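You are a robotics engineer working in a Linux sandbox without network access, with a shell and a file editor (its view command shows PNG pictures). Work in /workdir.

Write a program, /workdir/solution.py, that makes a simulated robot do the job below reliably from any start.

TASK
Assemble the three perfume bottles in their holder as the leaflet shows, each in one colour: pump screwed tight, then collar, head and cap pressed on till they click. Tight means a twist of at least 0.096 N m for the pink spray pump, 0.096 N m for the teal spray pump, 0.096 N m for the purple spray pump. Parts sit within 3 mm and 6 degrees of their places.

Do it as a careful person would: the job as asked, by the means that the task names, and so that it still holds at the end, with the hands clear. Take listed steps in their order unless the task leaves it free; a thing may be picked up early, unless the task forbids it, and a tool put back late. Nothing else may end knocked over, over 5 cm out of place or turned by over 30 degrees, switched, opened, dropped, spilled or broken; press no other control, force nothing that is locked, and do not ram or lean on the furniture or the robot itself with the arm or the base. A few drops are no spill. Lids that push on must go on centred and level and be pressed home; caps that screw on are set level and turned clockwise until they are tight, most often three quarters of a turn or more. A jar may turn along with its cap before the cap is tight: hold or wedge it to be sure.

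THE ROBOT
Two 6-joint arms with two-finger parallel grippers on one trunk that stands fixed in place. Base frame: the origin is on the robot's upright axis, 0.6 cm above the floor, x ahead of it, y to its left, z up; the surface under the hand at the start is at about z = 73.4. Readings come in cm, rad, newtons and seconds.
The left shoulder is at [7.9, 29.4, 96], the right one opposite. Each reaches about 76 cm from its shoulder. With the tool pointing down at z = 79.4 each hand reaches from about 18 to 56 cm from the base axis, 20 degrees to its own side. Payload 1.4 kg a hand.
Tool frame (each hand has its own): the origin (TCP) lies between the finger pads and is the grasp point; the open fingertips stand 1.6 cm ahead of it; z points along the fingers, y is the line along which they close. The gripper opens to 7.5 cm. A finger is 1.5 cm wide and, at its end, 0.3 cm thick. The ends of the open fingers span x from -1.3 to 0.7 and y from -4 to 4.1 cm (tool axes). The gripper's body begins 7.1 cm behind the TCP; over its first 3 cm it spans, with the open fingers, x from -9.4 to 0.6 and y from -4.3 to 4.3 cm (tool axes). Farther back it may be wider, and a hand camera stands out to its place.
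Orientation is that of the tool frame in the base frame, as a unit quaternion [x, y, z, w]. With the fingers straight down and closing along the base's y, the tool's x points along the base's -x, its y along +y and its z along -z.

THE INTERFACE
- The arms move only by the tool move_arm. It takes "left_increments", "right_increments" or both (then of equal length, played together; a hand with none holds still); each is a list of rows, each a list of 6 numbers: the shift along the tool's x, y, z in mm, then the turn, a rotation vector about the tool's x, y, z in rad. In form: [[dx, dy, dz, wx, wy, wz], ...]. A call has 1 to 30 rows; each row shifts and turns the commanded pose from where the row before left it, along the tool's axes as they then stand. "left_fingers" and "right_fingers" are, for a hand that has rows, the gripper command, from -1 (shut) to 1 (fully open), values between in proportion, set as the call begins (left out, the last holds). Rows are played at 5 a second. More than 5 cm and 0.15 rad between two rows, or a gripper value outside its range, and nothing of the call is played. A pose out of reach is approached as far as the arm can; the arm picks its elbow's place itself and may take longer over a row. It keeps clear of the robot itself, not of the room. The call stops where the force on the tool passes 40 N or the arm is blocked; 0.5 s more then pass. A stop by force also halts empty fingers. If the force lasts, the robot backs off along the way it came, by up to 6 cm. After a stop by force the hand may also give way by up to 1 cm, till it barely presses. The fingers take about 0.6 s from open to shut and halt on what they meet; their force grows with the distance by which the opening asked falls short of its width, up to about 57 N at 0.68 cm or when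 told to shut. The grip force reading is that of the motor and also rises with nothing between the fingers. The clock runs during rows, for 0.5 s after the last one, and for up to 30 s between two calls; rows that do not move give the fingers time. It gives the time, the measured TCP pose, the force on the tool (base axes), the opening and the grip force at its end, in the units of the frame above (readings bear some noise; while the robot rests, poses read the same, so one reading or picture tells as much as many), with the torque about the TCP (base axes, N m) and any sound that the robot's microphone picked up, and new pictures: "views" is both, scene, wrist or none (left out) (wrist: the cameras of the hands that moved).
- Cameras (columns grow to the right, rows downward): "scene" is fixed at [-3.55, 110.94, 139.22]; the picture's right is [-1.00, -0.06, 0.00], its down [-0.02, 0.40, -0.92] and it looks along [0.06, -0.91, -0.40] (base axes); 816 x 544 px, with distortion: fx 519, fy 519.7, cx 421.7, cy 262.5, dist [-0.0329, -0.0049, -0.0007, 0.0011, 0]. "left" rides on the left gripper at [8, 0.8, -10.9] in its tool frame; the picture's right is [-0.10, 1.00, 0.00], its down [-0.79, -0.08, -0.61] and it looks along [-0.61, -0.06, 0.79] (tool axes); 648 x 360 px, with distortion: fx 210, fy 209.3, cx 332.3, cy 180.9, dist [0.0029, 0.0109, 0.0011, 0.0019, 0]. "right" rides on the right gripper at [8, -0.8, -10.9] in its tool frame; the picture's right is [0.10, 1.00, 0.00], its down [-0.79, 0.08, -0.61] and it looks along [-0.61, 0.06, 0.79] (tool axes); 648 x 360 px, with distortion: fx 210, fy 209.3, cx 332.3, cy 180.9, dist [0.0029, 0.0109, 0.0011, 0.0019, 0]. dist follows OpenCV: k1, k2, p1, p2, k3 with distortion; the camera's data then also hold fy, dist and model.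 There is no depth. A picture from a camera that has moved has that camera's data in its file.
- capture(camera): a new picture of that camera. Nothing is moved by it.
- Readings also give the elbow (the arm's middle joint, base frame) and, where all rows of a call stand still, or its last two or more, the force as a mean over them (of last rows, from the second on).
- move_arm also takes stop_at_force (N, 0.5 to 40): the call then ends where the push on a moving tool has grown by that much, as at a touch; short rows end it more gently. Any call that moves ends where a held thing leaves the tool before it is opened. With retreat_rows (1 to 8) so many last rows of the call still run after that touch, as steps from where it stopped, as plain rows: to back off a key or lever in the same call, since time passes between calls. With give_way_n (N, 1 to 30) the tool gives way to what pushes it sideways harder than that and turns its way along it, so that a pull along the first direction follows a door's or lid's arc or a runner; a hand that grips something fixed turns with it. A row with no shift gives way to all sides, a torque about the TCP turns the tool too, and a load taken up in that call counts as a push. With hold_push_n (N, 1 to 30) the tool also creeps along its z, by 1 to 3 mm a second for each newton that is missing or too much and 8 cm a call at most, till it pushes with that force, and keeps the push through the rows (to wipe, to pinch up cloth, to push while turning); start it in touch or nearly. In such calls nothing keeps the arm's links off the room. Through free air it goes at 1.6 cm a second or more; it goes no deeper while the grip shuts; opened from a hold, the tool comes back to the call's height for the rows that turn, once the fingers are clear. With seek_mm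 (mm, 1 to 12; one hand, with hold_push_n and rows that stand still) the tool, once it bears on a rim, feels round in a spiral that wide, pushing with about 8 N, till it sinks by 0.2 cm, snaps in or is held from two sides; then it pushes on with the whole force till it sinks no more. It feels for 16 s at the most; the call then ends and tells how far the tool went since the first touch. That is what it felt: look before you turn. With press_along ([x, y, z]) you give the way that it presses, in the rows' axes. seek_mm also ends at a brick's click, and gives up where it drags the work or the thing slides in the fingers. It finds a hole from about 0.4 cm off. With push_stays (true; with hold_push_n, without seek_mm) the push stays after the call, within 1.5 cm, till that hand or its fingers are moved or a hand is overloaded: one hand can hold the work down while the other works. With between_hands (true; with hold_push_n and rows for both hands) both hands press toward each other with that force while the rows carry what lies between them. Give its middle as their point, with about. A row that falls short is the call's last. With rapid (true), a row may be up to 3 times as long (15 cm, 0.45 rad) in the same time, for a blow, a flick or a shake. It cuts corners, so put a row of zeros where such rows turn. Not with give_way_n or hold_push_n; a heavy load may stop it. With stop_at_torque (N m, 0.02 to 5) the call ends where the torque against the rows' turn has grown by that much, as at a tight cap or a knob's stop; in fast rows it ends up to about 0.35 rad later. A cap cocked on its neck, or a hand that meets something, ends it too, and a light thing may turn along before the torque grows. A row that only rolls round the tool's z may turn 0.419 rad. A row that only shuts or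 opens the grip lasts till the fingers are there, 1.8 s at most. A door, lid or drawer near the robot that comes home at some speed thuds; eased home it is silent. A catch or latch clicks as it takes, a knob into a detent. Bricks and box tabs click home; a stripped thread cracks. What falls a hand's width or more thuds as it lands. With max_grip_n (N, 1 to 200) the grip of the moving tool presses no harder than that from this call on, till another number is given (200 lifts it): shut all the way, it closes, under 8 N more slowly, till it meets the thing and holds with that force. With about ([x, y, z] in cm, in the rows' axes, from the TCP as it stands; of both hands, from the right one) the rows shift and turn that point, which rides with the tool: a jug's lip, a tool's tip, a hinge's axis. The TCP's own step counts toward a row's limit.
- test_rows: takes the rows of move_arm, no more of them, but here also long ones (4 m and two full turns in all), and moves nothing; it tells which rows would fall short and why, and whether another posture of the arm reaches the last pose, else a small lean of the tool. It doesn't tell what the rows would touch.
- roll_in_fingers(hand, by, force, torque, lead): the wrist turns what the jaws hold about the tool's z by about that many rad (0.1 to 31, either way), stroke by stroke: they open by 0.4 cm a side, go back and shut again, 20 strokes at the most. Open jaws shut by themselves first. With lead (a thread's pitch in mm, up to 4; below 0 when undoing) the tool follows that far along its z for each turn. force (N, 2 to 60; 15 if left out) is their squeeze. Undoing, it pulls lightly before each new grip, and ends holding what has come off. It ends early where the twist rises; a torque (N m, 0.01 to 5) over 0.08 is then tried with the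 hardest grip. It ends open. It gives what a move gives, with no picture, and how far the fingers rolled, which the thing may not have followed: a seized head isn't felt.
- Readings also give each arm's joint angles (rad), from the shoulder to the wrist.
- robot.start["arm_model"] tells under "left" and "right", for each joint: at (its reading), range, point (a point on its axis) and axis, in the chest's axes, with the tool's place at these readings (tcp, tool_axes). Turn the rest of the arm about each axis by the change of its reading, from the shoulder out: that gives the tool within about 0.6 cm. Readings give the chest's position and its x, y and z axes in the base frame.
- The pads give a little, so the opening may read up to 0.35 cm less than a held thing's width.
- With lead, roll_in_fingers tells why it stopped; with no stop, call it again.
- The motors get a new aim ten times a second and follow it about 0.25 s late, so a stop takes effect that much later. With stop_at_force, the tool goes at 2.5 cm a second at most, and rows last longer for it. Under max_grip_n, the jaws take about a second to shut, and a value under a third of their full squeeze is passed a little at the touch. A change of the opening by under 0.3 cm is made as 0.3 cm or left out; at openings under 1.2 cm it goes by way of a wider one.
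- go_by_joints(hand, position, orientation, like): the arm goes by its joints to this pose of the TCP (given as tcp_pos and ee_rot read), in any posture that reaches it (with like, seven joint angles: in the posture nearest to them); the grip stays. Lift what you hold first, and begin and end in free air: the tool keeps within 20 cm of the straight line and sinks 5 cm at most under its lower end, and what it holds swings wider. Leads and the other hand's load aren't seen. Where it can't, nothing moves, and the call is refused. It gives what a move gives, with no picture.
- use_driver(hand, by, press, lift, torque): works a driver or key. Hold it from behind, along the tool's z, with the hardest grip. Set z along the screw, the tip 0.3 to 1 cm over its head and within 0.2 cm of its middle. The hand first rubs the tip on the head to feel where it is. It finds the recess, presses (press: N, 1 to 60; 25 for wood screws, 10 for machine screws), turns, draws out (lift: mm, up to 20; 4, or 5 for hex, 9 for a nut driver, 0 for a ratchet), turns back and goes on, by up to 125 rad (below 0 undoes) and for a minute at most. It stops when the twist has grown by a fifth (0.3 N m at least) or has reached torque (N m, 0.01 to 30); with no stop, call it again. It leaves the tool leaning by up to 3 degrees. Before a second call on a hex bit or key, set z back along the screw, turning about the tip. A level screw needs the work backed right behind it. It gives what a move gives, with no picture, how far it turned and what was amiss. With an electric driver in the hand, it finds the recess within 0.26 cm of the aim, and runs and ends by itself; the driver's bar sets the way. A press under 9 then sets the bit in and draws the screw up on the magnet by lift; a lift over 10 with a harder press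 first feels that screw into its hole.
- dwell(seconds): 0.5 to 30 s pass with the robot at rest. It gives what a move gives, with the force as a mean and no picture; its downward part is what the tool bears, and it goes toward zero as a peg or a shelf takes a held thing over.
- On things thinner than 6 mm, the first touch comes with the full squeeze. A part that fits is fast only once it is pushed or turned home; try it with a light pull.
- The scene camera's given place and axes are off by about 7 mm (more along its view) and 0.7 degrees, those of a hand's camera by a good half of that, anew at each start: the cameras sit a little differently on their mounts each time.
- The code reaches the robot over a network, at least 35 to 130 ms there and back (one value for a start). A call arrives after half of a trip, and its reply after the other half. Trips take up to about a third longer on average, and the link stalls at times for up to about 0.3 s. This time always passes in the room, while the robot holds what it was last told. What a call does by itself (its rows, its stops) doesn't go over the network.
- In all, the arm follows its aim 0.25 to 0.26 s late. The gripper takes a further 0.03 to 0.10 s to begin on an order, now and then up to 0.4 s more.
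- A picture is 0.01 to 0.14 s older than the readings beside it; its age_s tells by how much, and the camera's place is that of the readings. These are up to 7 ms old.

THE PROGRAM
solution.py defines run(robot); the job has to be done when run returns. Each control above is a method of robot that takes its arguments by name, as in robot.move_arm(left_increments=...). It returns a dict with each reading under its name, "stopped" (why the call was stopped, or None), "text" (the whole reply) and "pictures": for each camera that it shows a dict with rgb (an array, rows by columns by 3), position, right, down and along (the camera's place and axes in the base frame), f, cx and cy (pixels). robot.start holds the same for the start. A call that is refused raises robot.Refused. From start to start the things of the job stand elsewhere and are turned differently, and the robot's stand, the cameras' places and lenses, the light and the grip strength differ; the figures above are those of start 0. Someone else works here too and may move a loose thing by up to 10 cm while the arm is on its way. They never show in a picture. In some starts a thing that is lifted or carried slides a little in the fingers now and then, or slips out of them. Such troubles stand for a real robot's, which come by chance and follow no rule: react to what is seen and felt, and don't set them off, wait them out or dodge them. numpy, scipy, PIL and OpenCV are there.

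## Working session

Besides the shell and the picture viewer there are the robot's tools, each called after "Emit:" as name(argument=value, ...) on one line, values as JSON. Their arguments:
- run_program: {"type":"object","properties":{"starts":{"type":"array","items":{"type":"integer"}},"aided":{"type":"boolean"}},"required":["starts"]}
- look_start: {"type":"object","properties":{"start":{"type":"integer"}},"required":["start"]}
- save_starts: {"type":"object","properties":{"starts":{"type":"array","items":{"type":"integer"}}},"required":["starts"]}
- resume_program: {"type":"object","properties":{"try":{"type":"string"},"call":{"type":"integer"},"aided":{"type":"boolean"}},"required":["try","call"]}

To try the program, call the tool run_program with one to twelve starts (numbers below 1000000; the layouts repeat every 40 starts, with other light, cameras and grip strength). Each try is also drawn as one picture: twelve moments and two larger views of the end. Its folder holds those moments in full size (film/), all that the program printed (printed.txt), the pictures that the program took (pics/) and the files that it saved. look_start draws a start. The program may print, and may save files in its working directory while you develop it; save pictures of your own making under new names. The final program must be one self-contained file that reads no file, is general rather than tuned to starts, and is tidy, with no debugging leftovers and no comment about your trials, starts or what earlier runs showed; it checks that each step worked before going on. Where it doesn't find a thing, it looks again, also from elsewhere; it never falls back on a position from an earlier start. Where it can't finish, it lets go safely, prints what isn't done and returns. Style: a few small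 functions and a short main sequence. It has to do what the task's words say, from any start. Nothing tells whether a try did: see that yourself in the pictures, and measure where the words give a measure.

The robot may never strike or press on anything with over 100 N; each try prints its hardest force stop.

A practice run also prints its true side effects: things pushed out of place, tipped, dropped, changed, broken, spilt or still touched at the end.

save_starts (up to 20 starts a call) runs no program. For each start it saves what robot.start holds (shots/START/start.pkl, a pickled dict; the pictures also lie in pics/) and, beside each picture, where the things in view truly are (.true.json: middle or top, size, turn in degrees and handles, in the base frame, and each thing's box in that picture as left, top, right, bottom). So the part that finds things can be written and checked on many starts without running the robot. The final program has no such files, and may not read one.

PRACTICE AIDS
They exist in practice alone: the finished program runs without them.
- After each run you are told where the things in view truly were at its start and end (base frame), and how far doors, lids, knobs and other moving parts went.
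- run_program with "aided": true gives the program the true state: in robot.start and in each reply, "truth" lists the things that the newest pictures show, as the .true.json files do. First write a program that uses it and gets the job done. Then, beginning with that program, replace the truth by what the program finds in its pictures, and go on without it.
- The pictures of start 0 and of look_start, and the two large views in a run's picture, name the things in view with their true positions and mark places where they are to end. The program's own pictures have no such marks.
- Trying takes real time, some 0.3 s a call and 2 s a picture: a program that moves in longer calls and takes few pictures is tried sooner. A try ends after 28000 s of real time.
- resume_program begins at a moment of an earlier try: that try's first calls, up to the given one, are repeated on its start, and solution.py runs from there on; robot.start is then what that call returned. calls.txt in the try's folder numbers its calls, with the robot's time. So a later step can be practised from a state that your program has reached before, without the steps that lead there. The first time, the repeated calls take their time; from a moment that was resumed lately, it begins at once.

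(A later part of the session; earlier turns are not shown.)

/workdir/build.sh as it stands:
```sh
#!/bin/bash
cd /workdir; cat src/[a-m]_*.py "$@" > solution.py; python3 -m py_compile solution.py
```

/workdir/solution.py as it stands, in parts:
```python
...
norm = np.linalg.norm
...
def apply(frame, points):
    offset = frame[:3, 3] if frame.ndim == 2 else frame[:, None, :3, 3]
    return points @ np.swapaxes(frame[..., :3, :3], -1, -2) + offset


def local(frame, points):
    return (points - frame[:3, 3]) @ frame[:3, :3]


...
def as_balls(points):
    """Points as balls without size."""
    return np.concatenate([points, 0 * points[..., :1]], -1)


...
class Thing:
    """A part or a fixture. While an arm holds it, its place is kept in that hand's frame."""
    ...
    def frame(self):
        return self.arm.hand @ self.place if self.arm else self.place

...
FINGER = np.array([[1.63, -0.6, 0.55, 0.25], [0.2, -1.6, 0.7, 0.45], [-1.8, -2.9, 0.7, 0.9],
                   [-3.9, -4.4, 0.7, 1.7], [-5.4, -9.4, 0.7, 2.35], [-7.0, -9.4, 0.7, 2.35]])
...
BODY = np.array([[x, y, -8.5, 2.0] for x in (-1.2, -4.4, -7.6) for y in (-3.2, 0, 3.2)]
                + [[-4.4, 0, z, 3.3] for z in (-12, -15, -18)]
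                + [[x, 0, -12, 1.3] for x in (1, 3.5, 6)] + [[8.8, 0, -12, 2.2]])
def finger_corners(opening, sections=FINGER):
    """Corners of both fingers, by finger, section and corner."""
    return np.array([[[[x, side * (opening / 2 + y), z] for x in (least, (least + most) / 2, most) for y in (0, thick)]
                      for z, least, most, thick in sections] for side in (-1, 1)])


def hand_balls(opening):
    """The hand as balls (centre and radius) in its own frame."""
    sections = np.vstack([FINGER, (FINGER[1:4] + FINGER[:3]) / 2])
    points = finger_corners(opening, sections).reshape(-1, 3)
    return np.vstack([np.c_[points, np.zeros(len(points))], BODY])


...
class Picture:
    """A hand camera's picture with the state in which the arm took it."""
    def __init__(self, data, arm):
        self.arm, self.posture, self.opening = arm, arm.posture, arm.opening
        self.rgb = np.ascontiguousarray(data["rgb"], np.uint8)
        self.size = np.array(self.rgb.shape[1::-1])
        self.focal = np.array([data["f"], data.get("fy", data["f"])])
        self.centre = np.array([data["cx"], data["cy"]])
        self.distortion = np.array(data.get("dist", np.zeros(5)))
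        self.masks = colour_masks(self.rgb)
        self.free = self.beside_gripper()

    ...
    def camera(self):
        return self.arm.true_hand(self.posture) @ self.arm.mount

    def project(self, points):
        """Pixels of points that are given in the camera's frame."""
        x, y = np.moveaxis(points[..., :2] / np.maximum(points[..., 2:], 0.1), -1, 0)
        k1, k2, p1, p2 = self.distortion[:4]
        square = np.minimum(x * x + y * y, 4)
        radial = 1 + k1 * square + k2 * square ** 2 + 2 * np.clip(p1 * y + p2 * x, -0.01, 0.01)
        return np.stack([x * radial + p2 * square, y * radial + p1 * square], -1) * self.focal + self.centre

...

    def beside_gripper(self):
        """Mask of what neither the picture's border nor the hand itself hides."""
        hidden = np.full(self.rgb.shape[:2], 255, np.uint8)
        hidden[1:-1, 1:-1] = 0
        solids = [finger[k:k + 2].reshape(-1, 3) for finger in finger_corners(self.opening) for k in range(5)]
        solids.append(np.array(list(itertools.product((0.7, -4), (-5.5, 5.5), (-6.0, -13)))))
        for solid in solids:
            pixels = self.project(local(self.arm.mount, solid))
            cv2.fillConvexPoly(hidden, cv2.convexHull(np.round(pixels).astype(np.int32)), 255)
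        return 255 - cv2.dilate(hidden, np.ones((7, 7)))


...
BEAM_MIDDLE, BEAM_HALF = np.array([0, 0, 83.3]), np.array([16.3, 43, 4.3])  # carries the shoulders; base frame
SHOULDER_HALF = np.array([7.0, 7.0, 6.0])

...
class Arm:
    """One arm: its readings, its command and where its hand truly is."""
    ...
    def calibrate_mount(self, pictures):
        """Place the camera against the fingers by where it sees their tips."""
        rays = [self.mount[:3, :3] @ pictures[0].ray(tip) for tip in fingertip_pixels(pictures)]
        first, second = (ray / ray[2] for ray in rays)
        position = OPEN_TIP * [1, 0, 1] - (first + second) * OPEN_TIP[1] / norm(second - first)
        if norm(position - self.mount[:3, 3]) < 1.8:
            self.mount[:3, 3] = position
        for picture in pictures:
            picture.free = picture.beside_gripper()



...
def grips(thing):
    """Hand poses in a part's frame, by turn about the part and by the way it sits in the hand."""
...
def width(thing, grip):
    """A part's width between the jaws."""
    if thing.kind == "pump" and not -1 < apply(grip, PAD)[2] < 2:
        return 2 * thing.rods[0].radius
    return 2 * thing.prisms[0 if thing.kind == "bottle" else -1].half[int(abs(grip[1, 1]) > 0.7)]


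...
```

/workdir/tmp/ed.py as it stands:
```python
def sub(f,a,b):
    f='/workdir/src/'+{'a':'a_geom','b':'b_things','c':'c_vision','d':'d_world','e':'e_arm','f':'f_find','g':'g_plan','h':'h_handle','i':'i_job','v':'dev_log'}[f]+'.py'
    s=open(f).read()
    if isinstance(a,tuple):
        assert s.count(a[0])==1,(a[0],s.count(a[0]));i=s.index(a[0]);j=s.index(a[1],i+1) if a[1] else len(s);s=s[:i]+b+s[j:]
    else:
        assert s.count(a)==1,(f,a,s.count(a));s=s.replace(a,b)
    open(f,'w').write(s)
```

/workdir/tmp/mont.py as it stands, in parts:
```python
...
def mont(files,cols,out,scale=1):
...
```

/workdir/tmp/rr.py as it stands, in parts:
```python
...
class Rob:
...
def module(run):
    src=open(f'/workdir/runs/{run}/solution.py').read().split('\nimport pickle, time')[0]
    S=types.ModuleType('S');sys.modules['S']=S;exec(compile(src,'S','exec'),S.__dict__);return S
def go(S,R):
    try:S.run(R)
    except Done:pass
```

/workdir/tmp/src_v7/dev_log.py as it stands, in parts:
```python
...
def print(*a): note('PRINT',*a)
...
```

```bash
cd /workdir/tmp; cat show.py; cat dry.py; cat ../src/dev_log.py; ls ../runs | tail -15
```

```text
import sys;sys.path[:0]=['/workdir/tmp']
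from lg import *;from mont import *;import os
run=glob.glob('/workdir/runs/'+sys.argv[1]+'*')[0] if not os.path.isdir('/workdir/runs/'+sys.argv[1]) else '/workdir/runs/'+sys.argv[1]
mode=sys.argv[2];want=[int(x) for x in sys.argv[3:]]
O={}
try:
    f=open(run+'/over.pkl','rb')
    while 1:n,D=pickle.load(f);O[n]=D
except Exception:pass
f=open(run+'/log.pkl','rb');n=-1;ims=[]
while want:
    try:name,k,o=pickle.load(f);n+=1
    except Exception:break
    if n>=want[0] and o.get('pictures'):
        want.pop(0);p=list(o['pictures'].values())[-1]
        sc={'f':1,'z':3,'n':3,'m':2}[mode];im=cv2.resize(p['rgb'][...,::-1],None,fx=sc,fy=sc,interpolation=cv2.INTER_CUBIC)
        for P,V in O.get(n,[]) if mode!='n' else []:
            for q,v in zip(P,V):
                if abs(q).max()<2000: cv2.circle(im,tuple(np.round(((q+.5)*sc-.5)).astype(int).tolist()),1 if sc>1 else 0,(0,255,0) if v else (0,0,255),-1)
        if mode in'zn':im=im[80*3:260*3,225*3:441*3].copy()
        if mode=='m':im=im[30*2:280*2,170*2:494*2].copy()
        cv2.putText(im,str(n),(5,20),0,.7,(0,255,255),2);ims.append(im)
mont(ims,min(3,len(ims)),'/workdir/tmp/a.png',.8 if mode!='f' else 1)
from rp import *
import solution as S,multiprocessing,traceback,os,pickle
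def world(run):
    w,P,T=replay(run,46);w.overview=P=P[:20]
    find_fixtures(w,P);find_parts(w,P);review(w,P);review(w,P)
    for (c,k),t in list(w.lost.items()):
        x=T.get(c+' '+NAMES[k])
        if x and k!='pump':w.add(t.at(pose([x['centre'][0]-.3,x['centre'][1],0])),STANDING*.01)
    return w
def one(run):
    out=[];s=run.split('start')[1];t0=time.time()
    w=world(run)
    def play(a,commands,opening=None,**k):
        a.command=a.reading=commands[-1];a.squeeze=0
        if opening is not None:a.opening=opening
        a.take(Posture(a.aim(),np.zeros(6)))
    Arm.play=play;Arm.look=lambda a:{}
    for a in w.arms:a.command=a.reading
    S.shut=lambda a,size,f:setattr(a,'opening',size)
    def lower(a,goal,rim,depth):a.settle(shifted(goal,max(depth,0)*Z),.01);return max(depth,0)-.05
    S.lower=lower;S.press_home=lambda w,a,f:True;S.print=lambda x:out.append('!'+x[20:])
    def search(w,c,k):raise Trouble('lost '+c+k)
    S.search=search;S.stroke=lambda a,p,path:setattr(p,"turned",20) or True
    lean=lambda h:round(float(np.degrees(np.arctan2(-h[2,0],-h[2,2]))))
    pm,ps,ca=S.plan_move,S.plan_strokes,S.carry
    def plan_move(w,t,aside=False):
        r=pm(w,t,aside)
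        if not r[0] or r[0].score<4.5 or aside or (not r[1] and (t.kind!='pump' or awkwardness(t,r[0].grip))): out.append(f"{t.colour[:2]}-{t.kind[:4]}:"+(f"{r[0].score:.1f}{r[0].arm.side[0]}{lean(t.frame@r[0].grip)}{'t' if width(t,r[0].grip)<1 else 'o' if awkwardness(t,r[0].grip) else ''}>{lean(r[0].grip) if r[1] else 'T'}" if r[0] else 'NONE'))
        return r
    def plan_strokes(w,p):r=ps(w,p);len(r[1])<12 and out.append(f"S{len(r[1])}/{lean(r[1][0])}");return r
    S.plan_move,S.plan_strokes=plan_move,plan_strokes
    try:S.fetch_early(w);out.append("|");S.assemble(w)
    except Exception:out.append(traceback.format_exc())
    o=[x for i,x in enumerate(out) if out[:i].count(x)<2 or x[0]=='S']
    return f"{s} left {len(steps_left(w))} {time.time()-t0:.0f}s "+' '.join(o)
if __name__=='__main__':
    for r in multiprocessing.Pool(2,maxtasksperchild=1).imap(one,sorted(sum([glob.glob('/workdir/runs/'+a) for a in sys.argv[1:]],[]),key=lambda r:int(r.split('start')[1]))):print(r,flush=True)

import pickle, time, traceback, functools, builtins
np.set_printoptions(precision=2,suppress=True,linewidth=170)
NAMES={'bottle':'perfume bottle','pump':'spray pump','collar':'bottle collar','head':'spray head','cap':'bottle cap'}
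class Rec:
    def __init__(s,robot):
        s._r=robot;s.start=robot.start;s.Refused=robot.Refused;s.n=0;s.f=open('log.pkl','wb');pickle.dump(('start',{},robot.start),s.f);s.truth={t['name']:t for t in robot.start.get('truth',[])}
    def __getattr__(s,name):
        if name.startswith('_'): raise AttributeError(name)
        def call(**k):
            o=getattr(s._r,name)(**k);s.n+=1;pickle.dump((name,k,o),s.f);s.f.flush()
            s.truth.update({t['name']:t for t in o.get('truth') or []})
            x={k:v for k,v in o.items() if not k.startswith(('left','right','chest','time','text','truth','pictures','head pan','stops so')) and v}
            if x or 'out of reach' in o['text']:note('  !',x,'reach' if 'out of reach' in o['text'] else '')
            return o
        return call
NOTES=None
def note(*a):
    global NOTES
    NOTES=NOTES or open('notes.txt','w')
    builtins.print(f'[{REC.n}]',*a,file=NOTES,flush=True)
def print(*a): note('PRINT',*a)
OVER=None
_look=Arm.look
def _dev_look(self):
    global OVER
    r=_look(self);OVER=OVER or open('over.pkl','wb')
    p=self.picture;O=self.world.outlines(p);D=[]
    for o in O:
        if len(o.points):
            D.append((o.pixels.astype(np.float16),o.in_sight(o.points,O)))
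            if o.thing.kind=='pump':
                q=p.project(apply(o.view,np.outer(np.arange(-4.27,2.5,.42),Z)));D.append((q,np.zeros(len(q),bool)))
    pickle.dump((REC.n,D),OVER);OVER.flush()
    low={str(k):(round(float(v),2),k.misses) for k,v in r.items() if (v<.45 and k.arm) or (k.misses>2 and k.kind in KINDS)}
    if low:note('  low',low)
    return r
Arm.look=_dev_look
_refit=World.refit
def _dev_refit(w,p,shares,things,owner,d):
    h=p.arm.hand;f=things[0].frame if things else 0
    r=_refit(w,p,shares,things,owner,d)
    if r is not shares:note('  REFIT',getattr(owner,'side',owner),np.round([np.mean([x.get(t,0) for t in things]) for x in(shares,r)],2),gap(h,p.arm.hand) if owner is p.arm else gap(f,things[0].frame))
    return r
World.refit=_dev_refit
def tru(t):
    x=REC.truth.get(t.colour+' '+NAMES[t.kind]);b=REC.truth.get(t.colour+' perfume bottle')
    if not x or not b:return ''
    if x is b: return f"T {x['centre']} tilt {x['tilt']}"
    return f"T {np.array(x['centre'][:2])-b['centre'][:2]} top {x['foot_top_z'][1]-b['foot_top_z'][0]:.1f} yaw {x['yaw']} tilt {x['tilt']} btilt {b['tilt']}"
def save(w):
    def th(t):return {k:v for k,v in vars(t).items() if k not in('arm','prisms','rods')}|dict(arm=t.arm and t.arm.side,prisms=[vars(p) for p in t.prisms],rods=[vars(p) for p in t.rods])
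    d=dict(cov=w.covariance,slots={(k.side if isinstance(k,Arm) else k):v for k,v in w.slots.items()},
      arms=[{k:(v if k not in('world','posture','robot','picture') else None) for k,v in vars(a).items()}|{'pj':a.posture.joints,'pl':a.posture.lash} for a in w.arms],
      things=[th(t) for t in w.things.values()],lost=[th(t) for t in w.lost.values()])
    pickle.dump((REC.n,d),SAVES);SAVES.flush()
def hook(name,before=None,after=None):
    f=globals()[name]
    def g(*a,**k):
        if before:before(*a,**k)
        r=f(*a,**k)
        if after:after(r,*a,**k)
        return r
    globals()[name]=g
def lean(h):return round(float(np.degrees(np.arctan2(-h[2,0],-h[2,2]))))
hook('advance',lambda w,t:(save(w),note('ADVANCE',t,t.middle,f'up {t.frame[2,2]:.2f} cpu {time.process_time():.0f}')))
hook('search',lambda w,c,k:(save(w),note('SEARCH',c,k)))
hook('find_part',None,lambda r,w,p,t:(r[0]<.5 or REC.n>60) and note('  found',t,round(r[0],2),r[1].middle,round(r[1].frame[2,2],1)))
hook('plan_move',None,lambda r,w,t,aside=False:note('  plan',t,*((round(r[0].score,1),r[0].arm.side,'seat' if r[1] else r[0].target[:3,3],'lean',lean(t.frame@r[0].grip),'rel',lean(r[0].grip),'w',width(t,r[0].grip)) if r[0] else ['NONE'])))
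hook('pick',None,lambda r,w,a,t,g:note('  picked',a.opening,a.squeeze,gap(inv(g),t.place)))
hook('lower',None,lambda r,a,g,rim,d:note('  lower',*(gap(g,a.hand)[:3]*10).round(1),tru(a.held)))
hook('wiggle',None,lambda r,a:note('  wiggle',tru(a.held)))
hook('sticks',None,lambda r,w,a:note('  sticks',r,tru(a.held)))
hook('press',None,lambda r,a,f:note('  press',r,f,a.opening,tru(a.held)))
hook('plan_strokes',None,lambda r,w,p:note('  strokes',r[0].side,len(r[1]),lean(r[1][0])))
hook('stroke',None,lambda r,a,p,path:(r or p.turned>21) and note('  stroke',r,round(p.turned,1),local(a.world.things[p.colour,'bottle'].frame,p.frame[:3,3]),tru(p)))
_run=run
def run(robot):
    global REC,SAVES
    REC=Rec(robot);SAVES=open('saves.pkl','wb')
    try:_run(REC)
    except Exception:note(traceback.format_exc())
    note('END',f'cpu {time.process_time():.0f}')
033_start38
033_start39
033_start4
034_start52
034_start54
034_start56
034_start57
034_start59
034_start60
034_start62
034_start65
034_start67
034_start70
035_start52
036_start52
```

```bash
cd /workdir/tmp; export OMP_NUM_THREADS=1; cat rp.py lg.py; cat rr.py; python3 show.py 034_start60 f 1374 1378 1380 1384 1390 1396; grep -n "13[6-9][0-9]\]\|14[0-5][0-9]\]" ../runs/034_start60/notes.txt | head -30
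```

```text
import sys;sys.path[:0]=['/workdir','/workdir/tmp']
from lg import *;from mont import *;from solution import *
import types,time
np.set_printoptions(precision=2,suppress=True,linewidth=170)
NAMES={'bottle':'perfume bottle','pump':'spray pump','collar':'bottle collar','head':'spray head','cap':'bottle cap'}
def replay(run,upto=10**9):
    L=load(run)[:upto];w=World(types.SimpleNamespace(start=L[0][2]));T={};P=[]
    for n,k,o in L:
        T.update({t['name']:t for t in o.get('truth') or []})
        if n=='start' or 'left_tcp_pos' not in o: continue
        for a in w.arms:
            if a.side+'_increments' in k:
                a.read(o)
                if a.side in o['pictures']: P.append(Picture(o['pictures'][a.side],a))
    for a in w.arms: a.calibrate_mount([p for p in P if p.arm is a][:10])
    w.pictures=P
    return w,P,T
def draw(w,p,sc=2):
    im=cv2.resize(p.rgb[...,::-1],None,fx=sc,fy=sc,interpolation=cv2.INTER_CUBIC);O=w.outlines(p)
    for o in O:
        if not len(o.points):continue
        v=o.in_sight(o.points,O)
        for q,k in zip(o.pixels,v):
            if abs(q).max()<2000: cv2.circle(im,tuple(np.round(((q+.5)*sc-.5)).astype(int).tolist()),1 if sc>2 else 0,(0,255,0) if k else (0,0,255),-1)
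    return im
def restore(run,call,pictures=False):
    import pickle
    run='/workdir/runs/'+run;f=open(run+'/saves.pkl','rb')
    while 1:
        n,d=pickle.load(f)
        if n>=call:break
    f=open(run+'/log.pkl','rb');w=World(types.SimpleNamespace(start=pickle.load(f)[2]))
    for i in range(45 if pictures else 0):
        _,k,o=pickle.load(f)
        for a in w.arms:
            if a.side+'_increments' in k:
                a.read(o)
                if a.side in o['pictures'] and len(w.overview)<20:w.overview.append(Picture(o['pictures'][a.side],a))
    A={a.side:a for a in w.arms};w.covariance=d['cov'];w.slots={A.get(k,k):v for k,v in d['slots'].items()}
    for a,x in zip(w.arms,d['arms']):
        vars(a).update({k:v for k,v in x.items() if v is not None});a.posture=Posture(x['pj'],x['pl'])
    def th(x):
        t=Thing(x['kind'],x['colour']);vars(t).update(x);t.arm=A.get(x['arm'])
        for k in('prisms','rods'):
            setattr(t,k,[])
            for v in x[k]:p=Prism(0,1,1);vars(p).update(v);getattr(t,k).append(p)
        return (t.colour,t.kind),t
    w.things=dict(map(th,d['things']));w.lost=dict(map(th,d['lost']));w.call=n
    return w
import pickle,glob
def load(run):
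    f=open(run+'/log.pkl','rb');L=[]
    while True:
        try:L.append(pickle.load(f))
        except Exception:return L
# replay a run through its own program (without dev hooks)
import sys,pickle,types,os,numpy as np
NAMES={'bottle':'perfume bottle','pump':'spray pump','collar':'bottle collar','head':'spray head','cap':'bottle cap'}
class Done(BaseException):pass
class Rob:
    class Refused(Exception):pass
    def __init__(s,run,upto=10**9):
        s.f=open(f'/workdir/runs/{run}/log.pkl','rb');s.start=pickle.load(s.f)[2];s.n=0;s.upto=upto;s.truth={t['name']:t for t in s.start.get('truth') or []}
    def move_arm(s,**k):
        if s.n>=s.upto:raise Done
        try:_,kk,o=pickle.load(s.f)
        except EOFError:raise Done
        s.n+=1;s.truth.update({t['name']:t for t in o.get('truth') or []})
        if set(k)!=set(kk):print('DIVERGED',s.n);raise Done
        return o
    def true(s,t):return s.truth.get(t.colour+' '+NAMES[t.kind])
def module(run):
    src=open(f'/workdir/runs/{run}/solution.py').read().split('\nimport pickle, time')[0]
    S=types.ModuleType('S');sys.modules['S']=S;exec(compile(src,'S','exec'),S.__dict__);return S
def go(S,R):
    try:S.run(R)
    except Done:pass
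96:[1364]   ! {'heard': 'snap'} 
97:[1365]   press True 21 3.21 
98:[1371] ADVANCE teal cap [19.05  2.71  1.78] up 1.00 cpu 119
99:[1371]   plan teal cap 6.6 right seat lean -12 rel -12 w 3.28
100:[1380] PRINT Trying again, since the teal cap isn't where it was.
101:[1382] SEARCH teal cap
102:[1387]   found teal cap 0.09 [ 37.51 -19.33   1.8 ] 1.0
103:[1392]   found teal cap 0.44 [19.06  2.95  1.8 ] 1.0
104:[1392] ADVANCE teal cap [19.08  2.8   1.8 ] up 1.00 cpu 121
105:[1392]   plan teal cap 5.9 right seat lean -12 rel -12 w 3.28
106:[1400] PRINT Trying again, since the teal cap isn't where it was.
107:[1402] SEARCH teal cap
108:[1407]   found teal cap 0.07 [20.61  2.22  1.8 ] 1.0
109:[1411]   found teal cap 0.55 [19.31  2.55  1.8 ] 1.0
110:[1411] ADVANCE purple cap [47.39  5.54  1.79] up 1.00 cpu 124
111:[1411]   plan purple cap 6.7 right seat lean 24 rel 24 w 3.28
112:[1434]   picked 3.21 21.0 [0.11 0.   0.22 0.   0.   0.  ]
```

View /workdir/tmp/a.png

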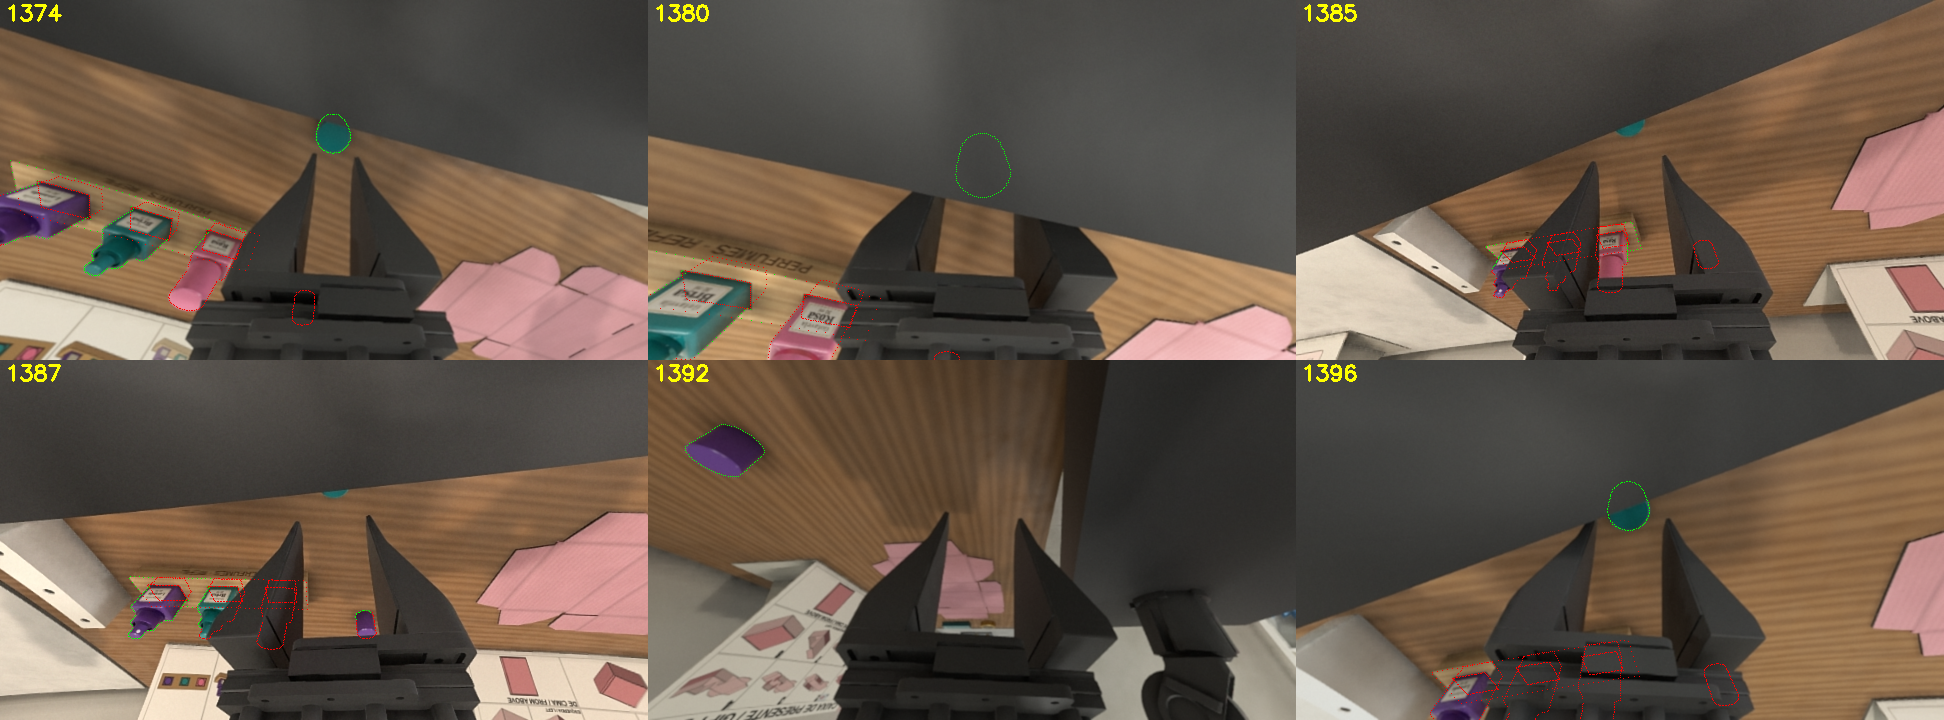

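```bash
cd /workdir/tmp; export OMP_NUM_THREADS=1; cp -r ../src src_v8; cat > e1.py <<'E'
from ed import sub
sub('c','''    def beside_gripper(self):
        """Mask of what neither the picture's border nor the hand itself hides."""''','''    def unhidden(self):
        """Mask of what neither the picture's border nor the hand or the robot's beam hides."""''')
sub('c','''        for solid in solids:
            pixels = self.project(local(self.arm.mount, solid))
            cv2.fillConvexPoly(hidden, cv2.convexHull(np.round(pixels).astype(np.int32)), 255)
''','''        beam = local(self.camera, apply(self.arm.base, BEAM_TOP - self.arm.shoulder))
        solids = [local(self.arm.mount, solid) for solid in solids] + [beam[beam[:, 2] > 0.3 * norm(beam[:, :2], axis=1)]]
        for solid in filter(len, solids):
            cv2.fillConvexPoly(hidden, cv2.convexHull(np.round(self.project(solid)).astype(np.int32)), 255)
''')
sub('c','self.free = self.beside_gripper()','self.free = self.unhidden()')
sub('e','picture.free = picture.beside_gripper()','picture.free = picture.unhidden()')
sub('e','''SHOULDER_HALF =''','''BEAM_TOP = BEAM_MIDDLE + BEAM_HALF * list(itertools.product(np.linspace(0, 1, 17), np.linspace(-1, 1, 87), [1]))
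SHOULDER_HALF =''')
E
python3 e1.py; ../build.sh
cat > bm.py <<'E'
import sys;sys.path[:0]=['/workdir','/workdir/tmp']
from rr import *;from mont import *
import solution as N,cv2
run=sys.argv[1];want=[int(x) for x in sys.argv[2:]]
S=module(run);R=Rob(run,max(want)+8);ims=[]
look=S.Arm.look
def lk(a):
    r=look(a)
    if want and R.n>=want[0]:
        want.pop(0);p=a.picture;m=N.Picture.unhidden(p);im=p.rgb[...,::-1].copy()
        cv2.drawContours(im,cv2.findContours(m,cv2.RETR_LIST,cv2.CHAIN_APPROX_NONE)[0],-1,(0,255,0),1);cv2.putText(im,str(R.n),(5,20),0,.7,(0,255,255),2);ims.append(im);print(R.n,p.camera[:3,3],a.errors[0])
    return r
S.Arm.look=lk;go(S,R);mont(ims,3,'/workdir/tmp/a.png',1)
E
time python3 bm.py 034_start60 1374 1377 1380 1385 1387 1392 1396 1398 1400
```

```text
1374 [14.56168315  0.88319096 23.55074322] [ 2.17951957e-01  2.95507039e-02 -7.46206931e+01 -1.29172666e-03
 -7.15062210e-03  3.50761713e-04]
1380 [14.31980172  0.97964842 15.06190478] [ 2.24140780e-01  2.39444373e-02 -7.46254859e+01 -1.27524169e-03
 -7.31240391e-03  2.38818492e-04]
Trying again, since the teal cap isn't where it was.
1385 [11.91758376  5.71199314 23.17488992] [ 3.03822486e-01  1.26401566e-01 -7.47122370e+01  1.17959608e-04
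 -1.46645103e-02 -3.97008434e-04]
1387 [11.33978437  3.21529622 23.0701674 ] [ 3.05547270e-01  1.24998527e-01 -7.46803960e+01  3.05390136e-05
 -1.49244609e-02 -7.65565956e-04]
1389 [18.15765155 16.74662804 23.2568381 ] [ 2.93880671e-01  1.30392415e-01 -7.46746897e+01  3.69470487e-05
 -1.48245440e-02 -6.84527542e-04]
1392 [19.91922434  0.8543717  20.48755035] [ 2.24521060e-01  4.32919346e-02 -7.46301458e+01 -1.46948091e-03
 -6.97907531e-03  5.58045627e-04]
1396 [14.35704378  4.28784165 19.24966331] [ 2.20178744e-01  5.59132518e-02 -7.46457150e+01 -1.57378376e-03
 -7.00758072e-03  5.30877898e-04]
1400 [14.30408098  4.07459057 15.12393789] [ 2.20175244e-01  5.59071224e-02 -7.46457182e+01 -1.57371495e-03
 -7.00754666e-03  5.30866074e-04]
Trying again, since the teal cap isn't where it was.
1405 [12.01350124  5.78749533 23.17819494] [ 2.80921727e-01  1.32773212e-01 -7.46569617e+01  9.24967614e-05
 -1.48964359e-02 -7.87568943e-04]
real	1m31.927s
user	1m30.610s
sys	0m0.457s
```

View /workdir/tmp/a.png

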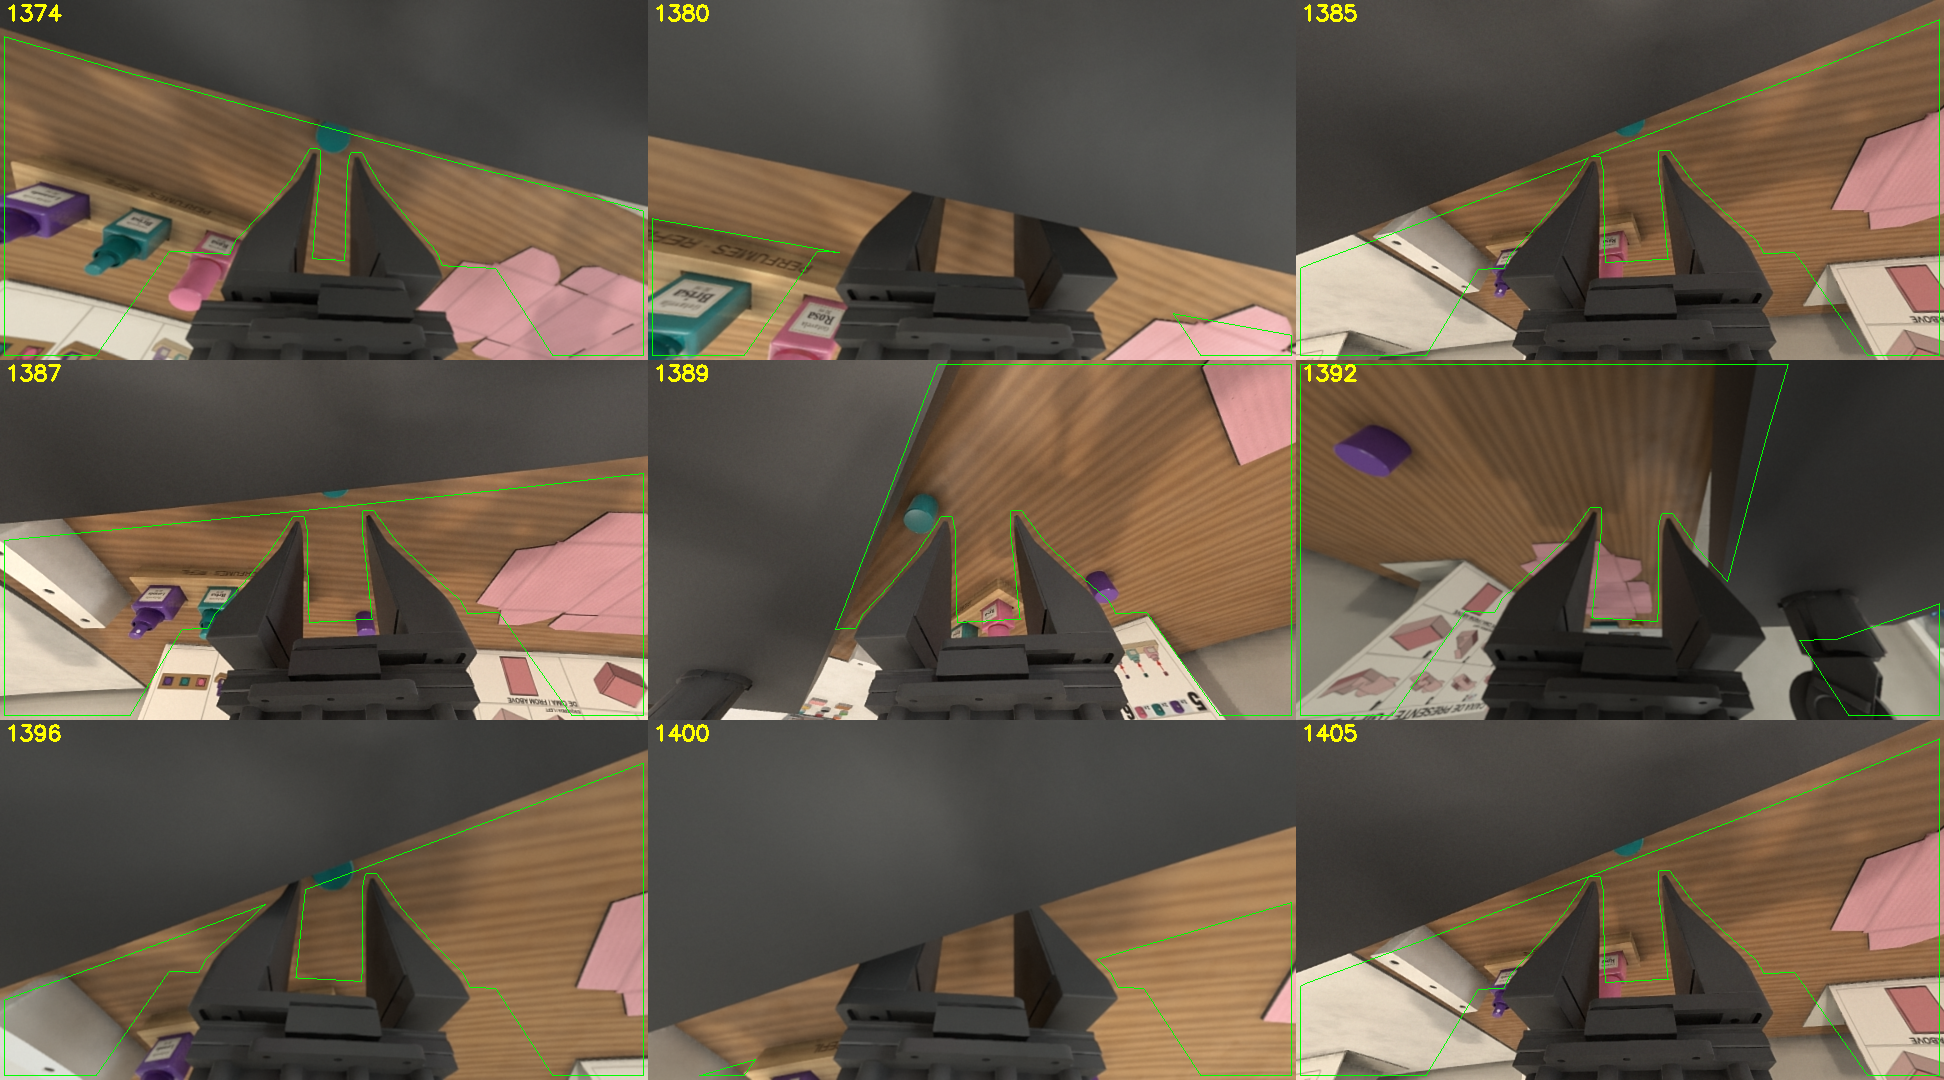

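```bash
cd /workdir/tmp; export OMP_NUM_THREADS=1; sed -i 's/S.press_home=lambda w,a,f:True/S.press_home=lambda w,a:True/' dry.py; ls -d ../runs/03[0-4]* | tr '\n' ' '; ls -d ../runs/02[5-9]* | tr '\n' ' '; time timeout 560 python3 dry.py '034_*' '033_*' > dry_a.txt; cat dry_a.txt | cut -c1-420
```

```text
../runs/030_start0 ../runs/030_start1 ../runs/030_start10 ../runs/030_start23 ../runs/030_start3 ../runs/030_start5 ../runs/030_start6 ../runs/030_start7 ../runs/030_start8 ../runs/030_start9 ../runs/031_start5 ../runs/032_start11 ../runs/032_start13 ../runs/032_start15 ../runs/032_start18 ../runs/032_start29 ../runs/032_start31 ../runs/032_start32 ../runs/032_start33 ../runs/032_start34 ../runs/032_start35 ../runs/033_start2 ../runs/033_start21 ../runs/033_start29 ../runs/033_start36 ../runs/033_start37 ../runs/033_start38 ../runs/033_start39 ../runs/033_start4 ../runs/034_start52 ../runs/034_start54 ../runs/034_start56 ../runs/034_start57 ../runs/034_start59 ../runs/034_start60 ../runs/034_start62 ../runs/034_start65 ../runs/034_start67 ../runs/034_start70 ../runs/025_start20 ../runs/025_start21 ../runs/025_start22 ../runs/025_start23 ../runs/025_start24 ../runs/025_start25 ../runs/025_start26 ../runs/025_start27 ../runs/025_start28 ../runs/025_start30 ../runs/026_start25 ../runs/027_start25 ../runs/028_start4 ../runs/029_start21 ../runs/029_start22 ../runs/029_start23 ../runs/029_start24 ../runs/029_start25 ../runs/029_start26 ../runs/029_start27 ../runs/029_start28 2 left 0 52s te-pump:3.5l12t>T |
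4 left 6 59s pu-pump:3.6r36o>T pi-coll:NONE !there is no room for the jaws. pi-coll:NONE !there is no room for the jaws. pu-coll:NONE pu-coll:NONE | S9/36 S7/48
21 left 0 43s pi-pump:3.2r24t>T |
29 left 0 48s |
36 left 0 43s |
37 left 0 52s |
38 left 0 42s |
39 left 0 48s | pi-pump:4.8r0o>T
52 left 0 54s |
54 left 0 51s pi-pump:3.8r6t>T | S11/24
56 left 0 57s pi-pump:6.4r0>T pi-coll:5.6r42>T |
57 left 0 52s pi-pump:2.7r0t>T pu-pump:4.6r-6o>T |
59 left 0 56s |
60 left 0 56s te-pump:4.3r6o>T pu-pump:5.1r0>T |
62 left 0 54s |
65 left 0 66s pi-pump:5.6r24>T te-pump:6.3r36>T te-coll:6.6r30>T pu-head:5.1l-18>T | S11/30
67 left 0 55s pi-pump:3.4r38t>T te-pump:4.1l-12o>T pu-pump:3.1r16o>T | S11/30
70 left 0 49s pi-pump:4.6l24o>T te-pump:4.2r6o>T |
real	8m0.622s
user	15m16.862s
sys	0m10.013s
```

```bash
cd /workdir/tmp; export OMP_NUM_THREADS=1; cat > e1.py <<'E'
from ed import sub
sub('b','for x in (least, (least + most) / 2, most) for y in (0, thick)]','for x in np.linspace(least, most, 4) for y in (0, thick)]')
sub('b','''    """The hand as balls (centre and radius) in its own frame."""
    sections = np.vstack([FINGER, (FINGER[1:4] + FINGER[:3]) / 2])
    points = finger_corners(opening, sections).reshape(-1, 3)
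    return np.vstack([np.c_[points, np.zeros(len(points))], BODY])
''','''    """The hand as balls (centre and radius) in its own frame, with the hollow of the fingers' backs filled."""
    sections = np.vstack([FINGER, (FINGER[1:4] + FINGER[:3]) / 2])
    sections[:, 1] = np.minimum(sections[:, 1], np.interp(sections[:, 0], *FINGER[[-1, 0], :2].T))
    return np.vstack([as_balls(finger_corners(opening, sections).reshape(-1, 3)), BODY])
''')
sub('g','''    for tried in arm.tried:''','''    ease -= 0.8 * ((flat @ arm.mount)[:, 0, 3] < BEAM_HALF[0])  # the beam would hide the work from the camera
    for tried in arm.tried:''')
sub('g','''        self.frame, self.scores = frame, scores.max(1)
''','''        if thing.kind == "bottle":  # held by its narrow sides, it finds its pocket more readily
            scores -= 0.2 * np.abs(choices[..., 1, 1])
        self.frame, self.scores = frame, scores.max(1)
''')
E
python3 e1.py; ../build.sh; python3 - <<'E'
import sys;sys.path[:0]=['/workdir']
from solution import *
t=Thing('bottle','pink');g=grips(t)
print(g.shape,[(width(t,x),round(abs(x[1,1]),2)) for x in g[0,[0,-1]]],len(hand_balls(2)))
E
time timeout 570 python3 dry.py '034_start5[467]' '034_start6[057]' '034_start70' '033_start2' '033_start21' '033_start39' > dry_b.txt; cat dry_b.txt | cut -c1-420
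```

```text
(2, 282, 4, 4) [(np.float64(3.36), np.float64(1.0)), (np.float64(4.16), np.float64(0.0))] 160
2 left 0 59s te-pump:3.6l-6t>T |
21 left 0 48s pi-pump:3.2r24t>T |
39 left 0 55s | pi-pump:4.8r0o>T
54 left 0 58s pi-pump:3.6r6t>T | S11/24
56 left 0 64s pi-pump:5.4l42>T pi-coll:5.6r42>T |
57 left 0 58s pi-pump:2.3r6t>T pu-pump:3.5r-6o>T |
60 left 0 65s te-pump:4.3r6o>T pu-pump:4.2r6o>T |
65 left 0 77s pi-pump:5.6r24>T te-pump:6.3r36>T te-coll:6.6r30>T pu-head:4.9l-12>T | te-pump:4.4r48>-42 S11/30
67 left 0 65s pi-pump:3.4r38t>T te-pump:4.0r30o>T pu-pump:3.1r15o>T | S11/30
70 left 0 58s pi-pump:4.5l24o>T te-pump:4.1r6o>T |
real	5m10.222s
user	9m48.363s
sys	0m5.570s
```

```bash
cd /workdir; ./build.sh src/dev_log.py
```

```text
(no output)
```

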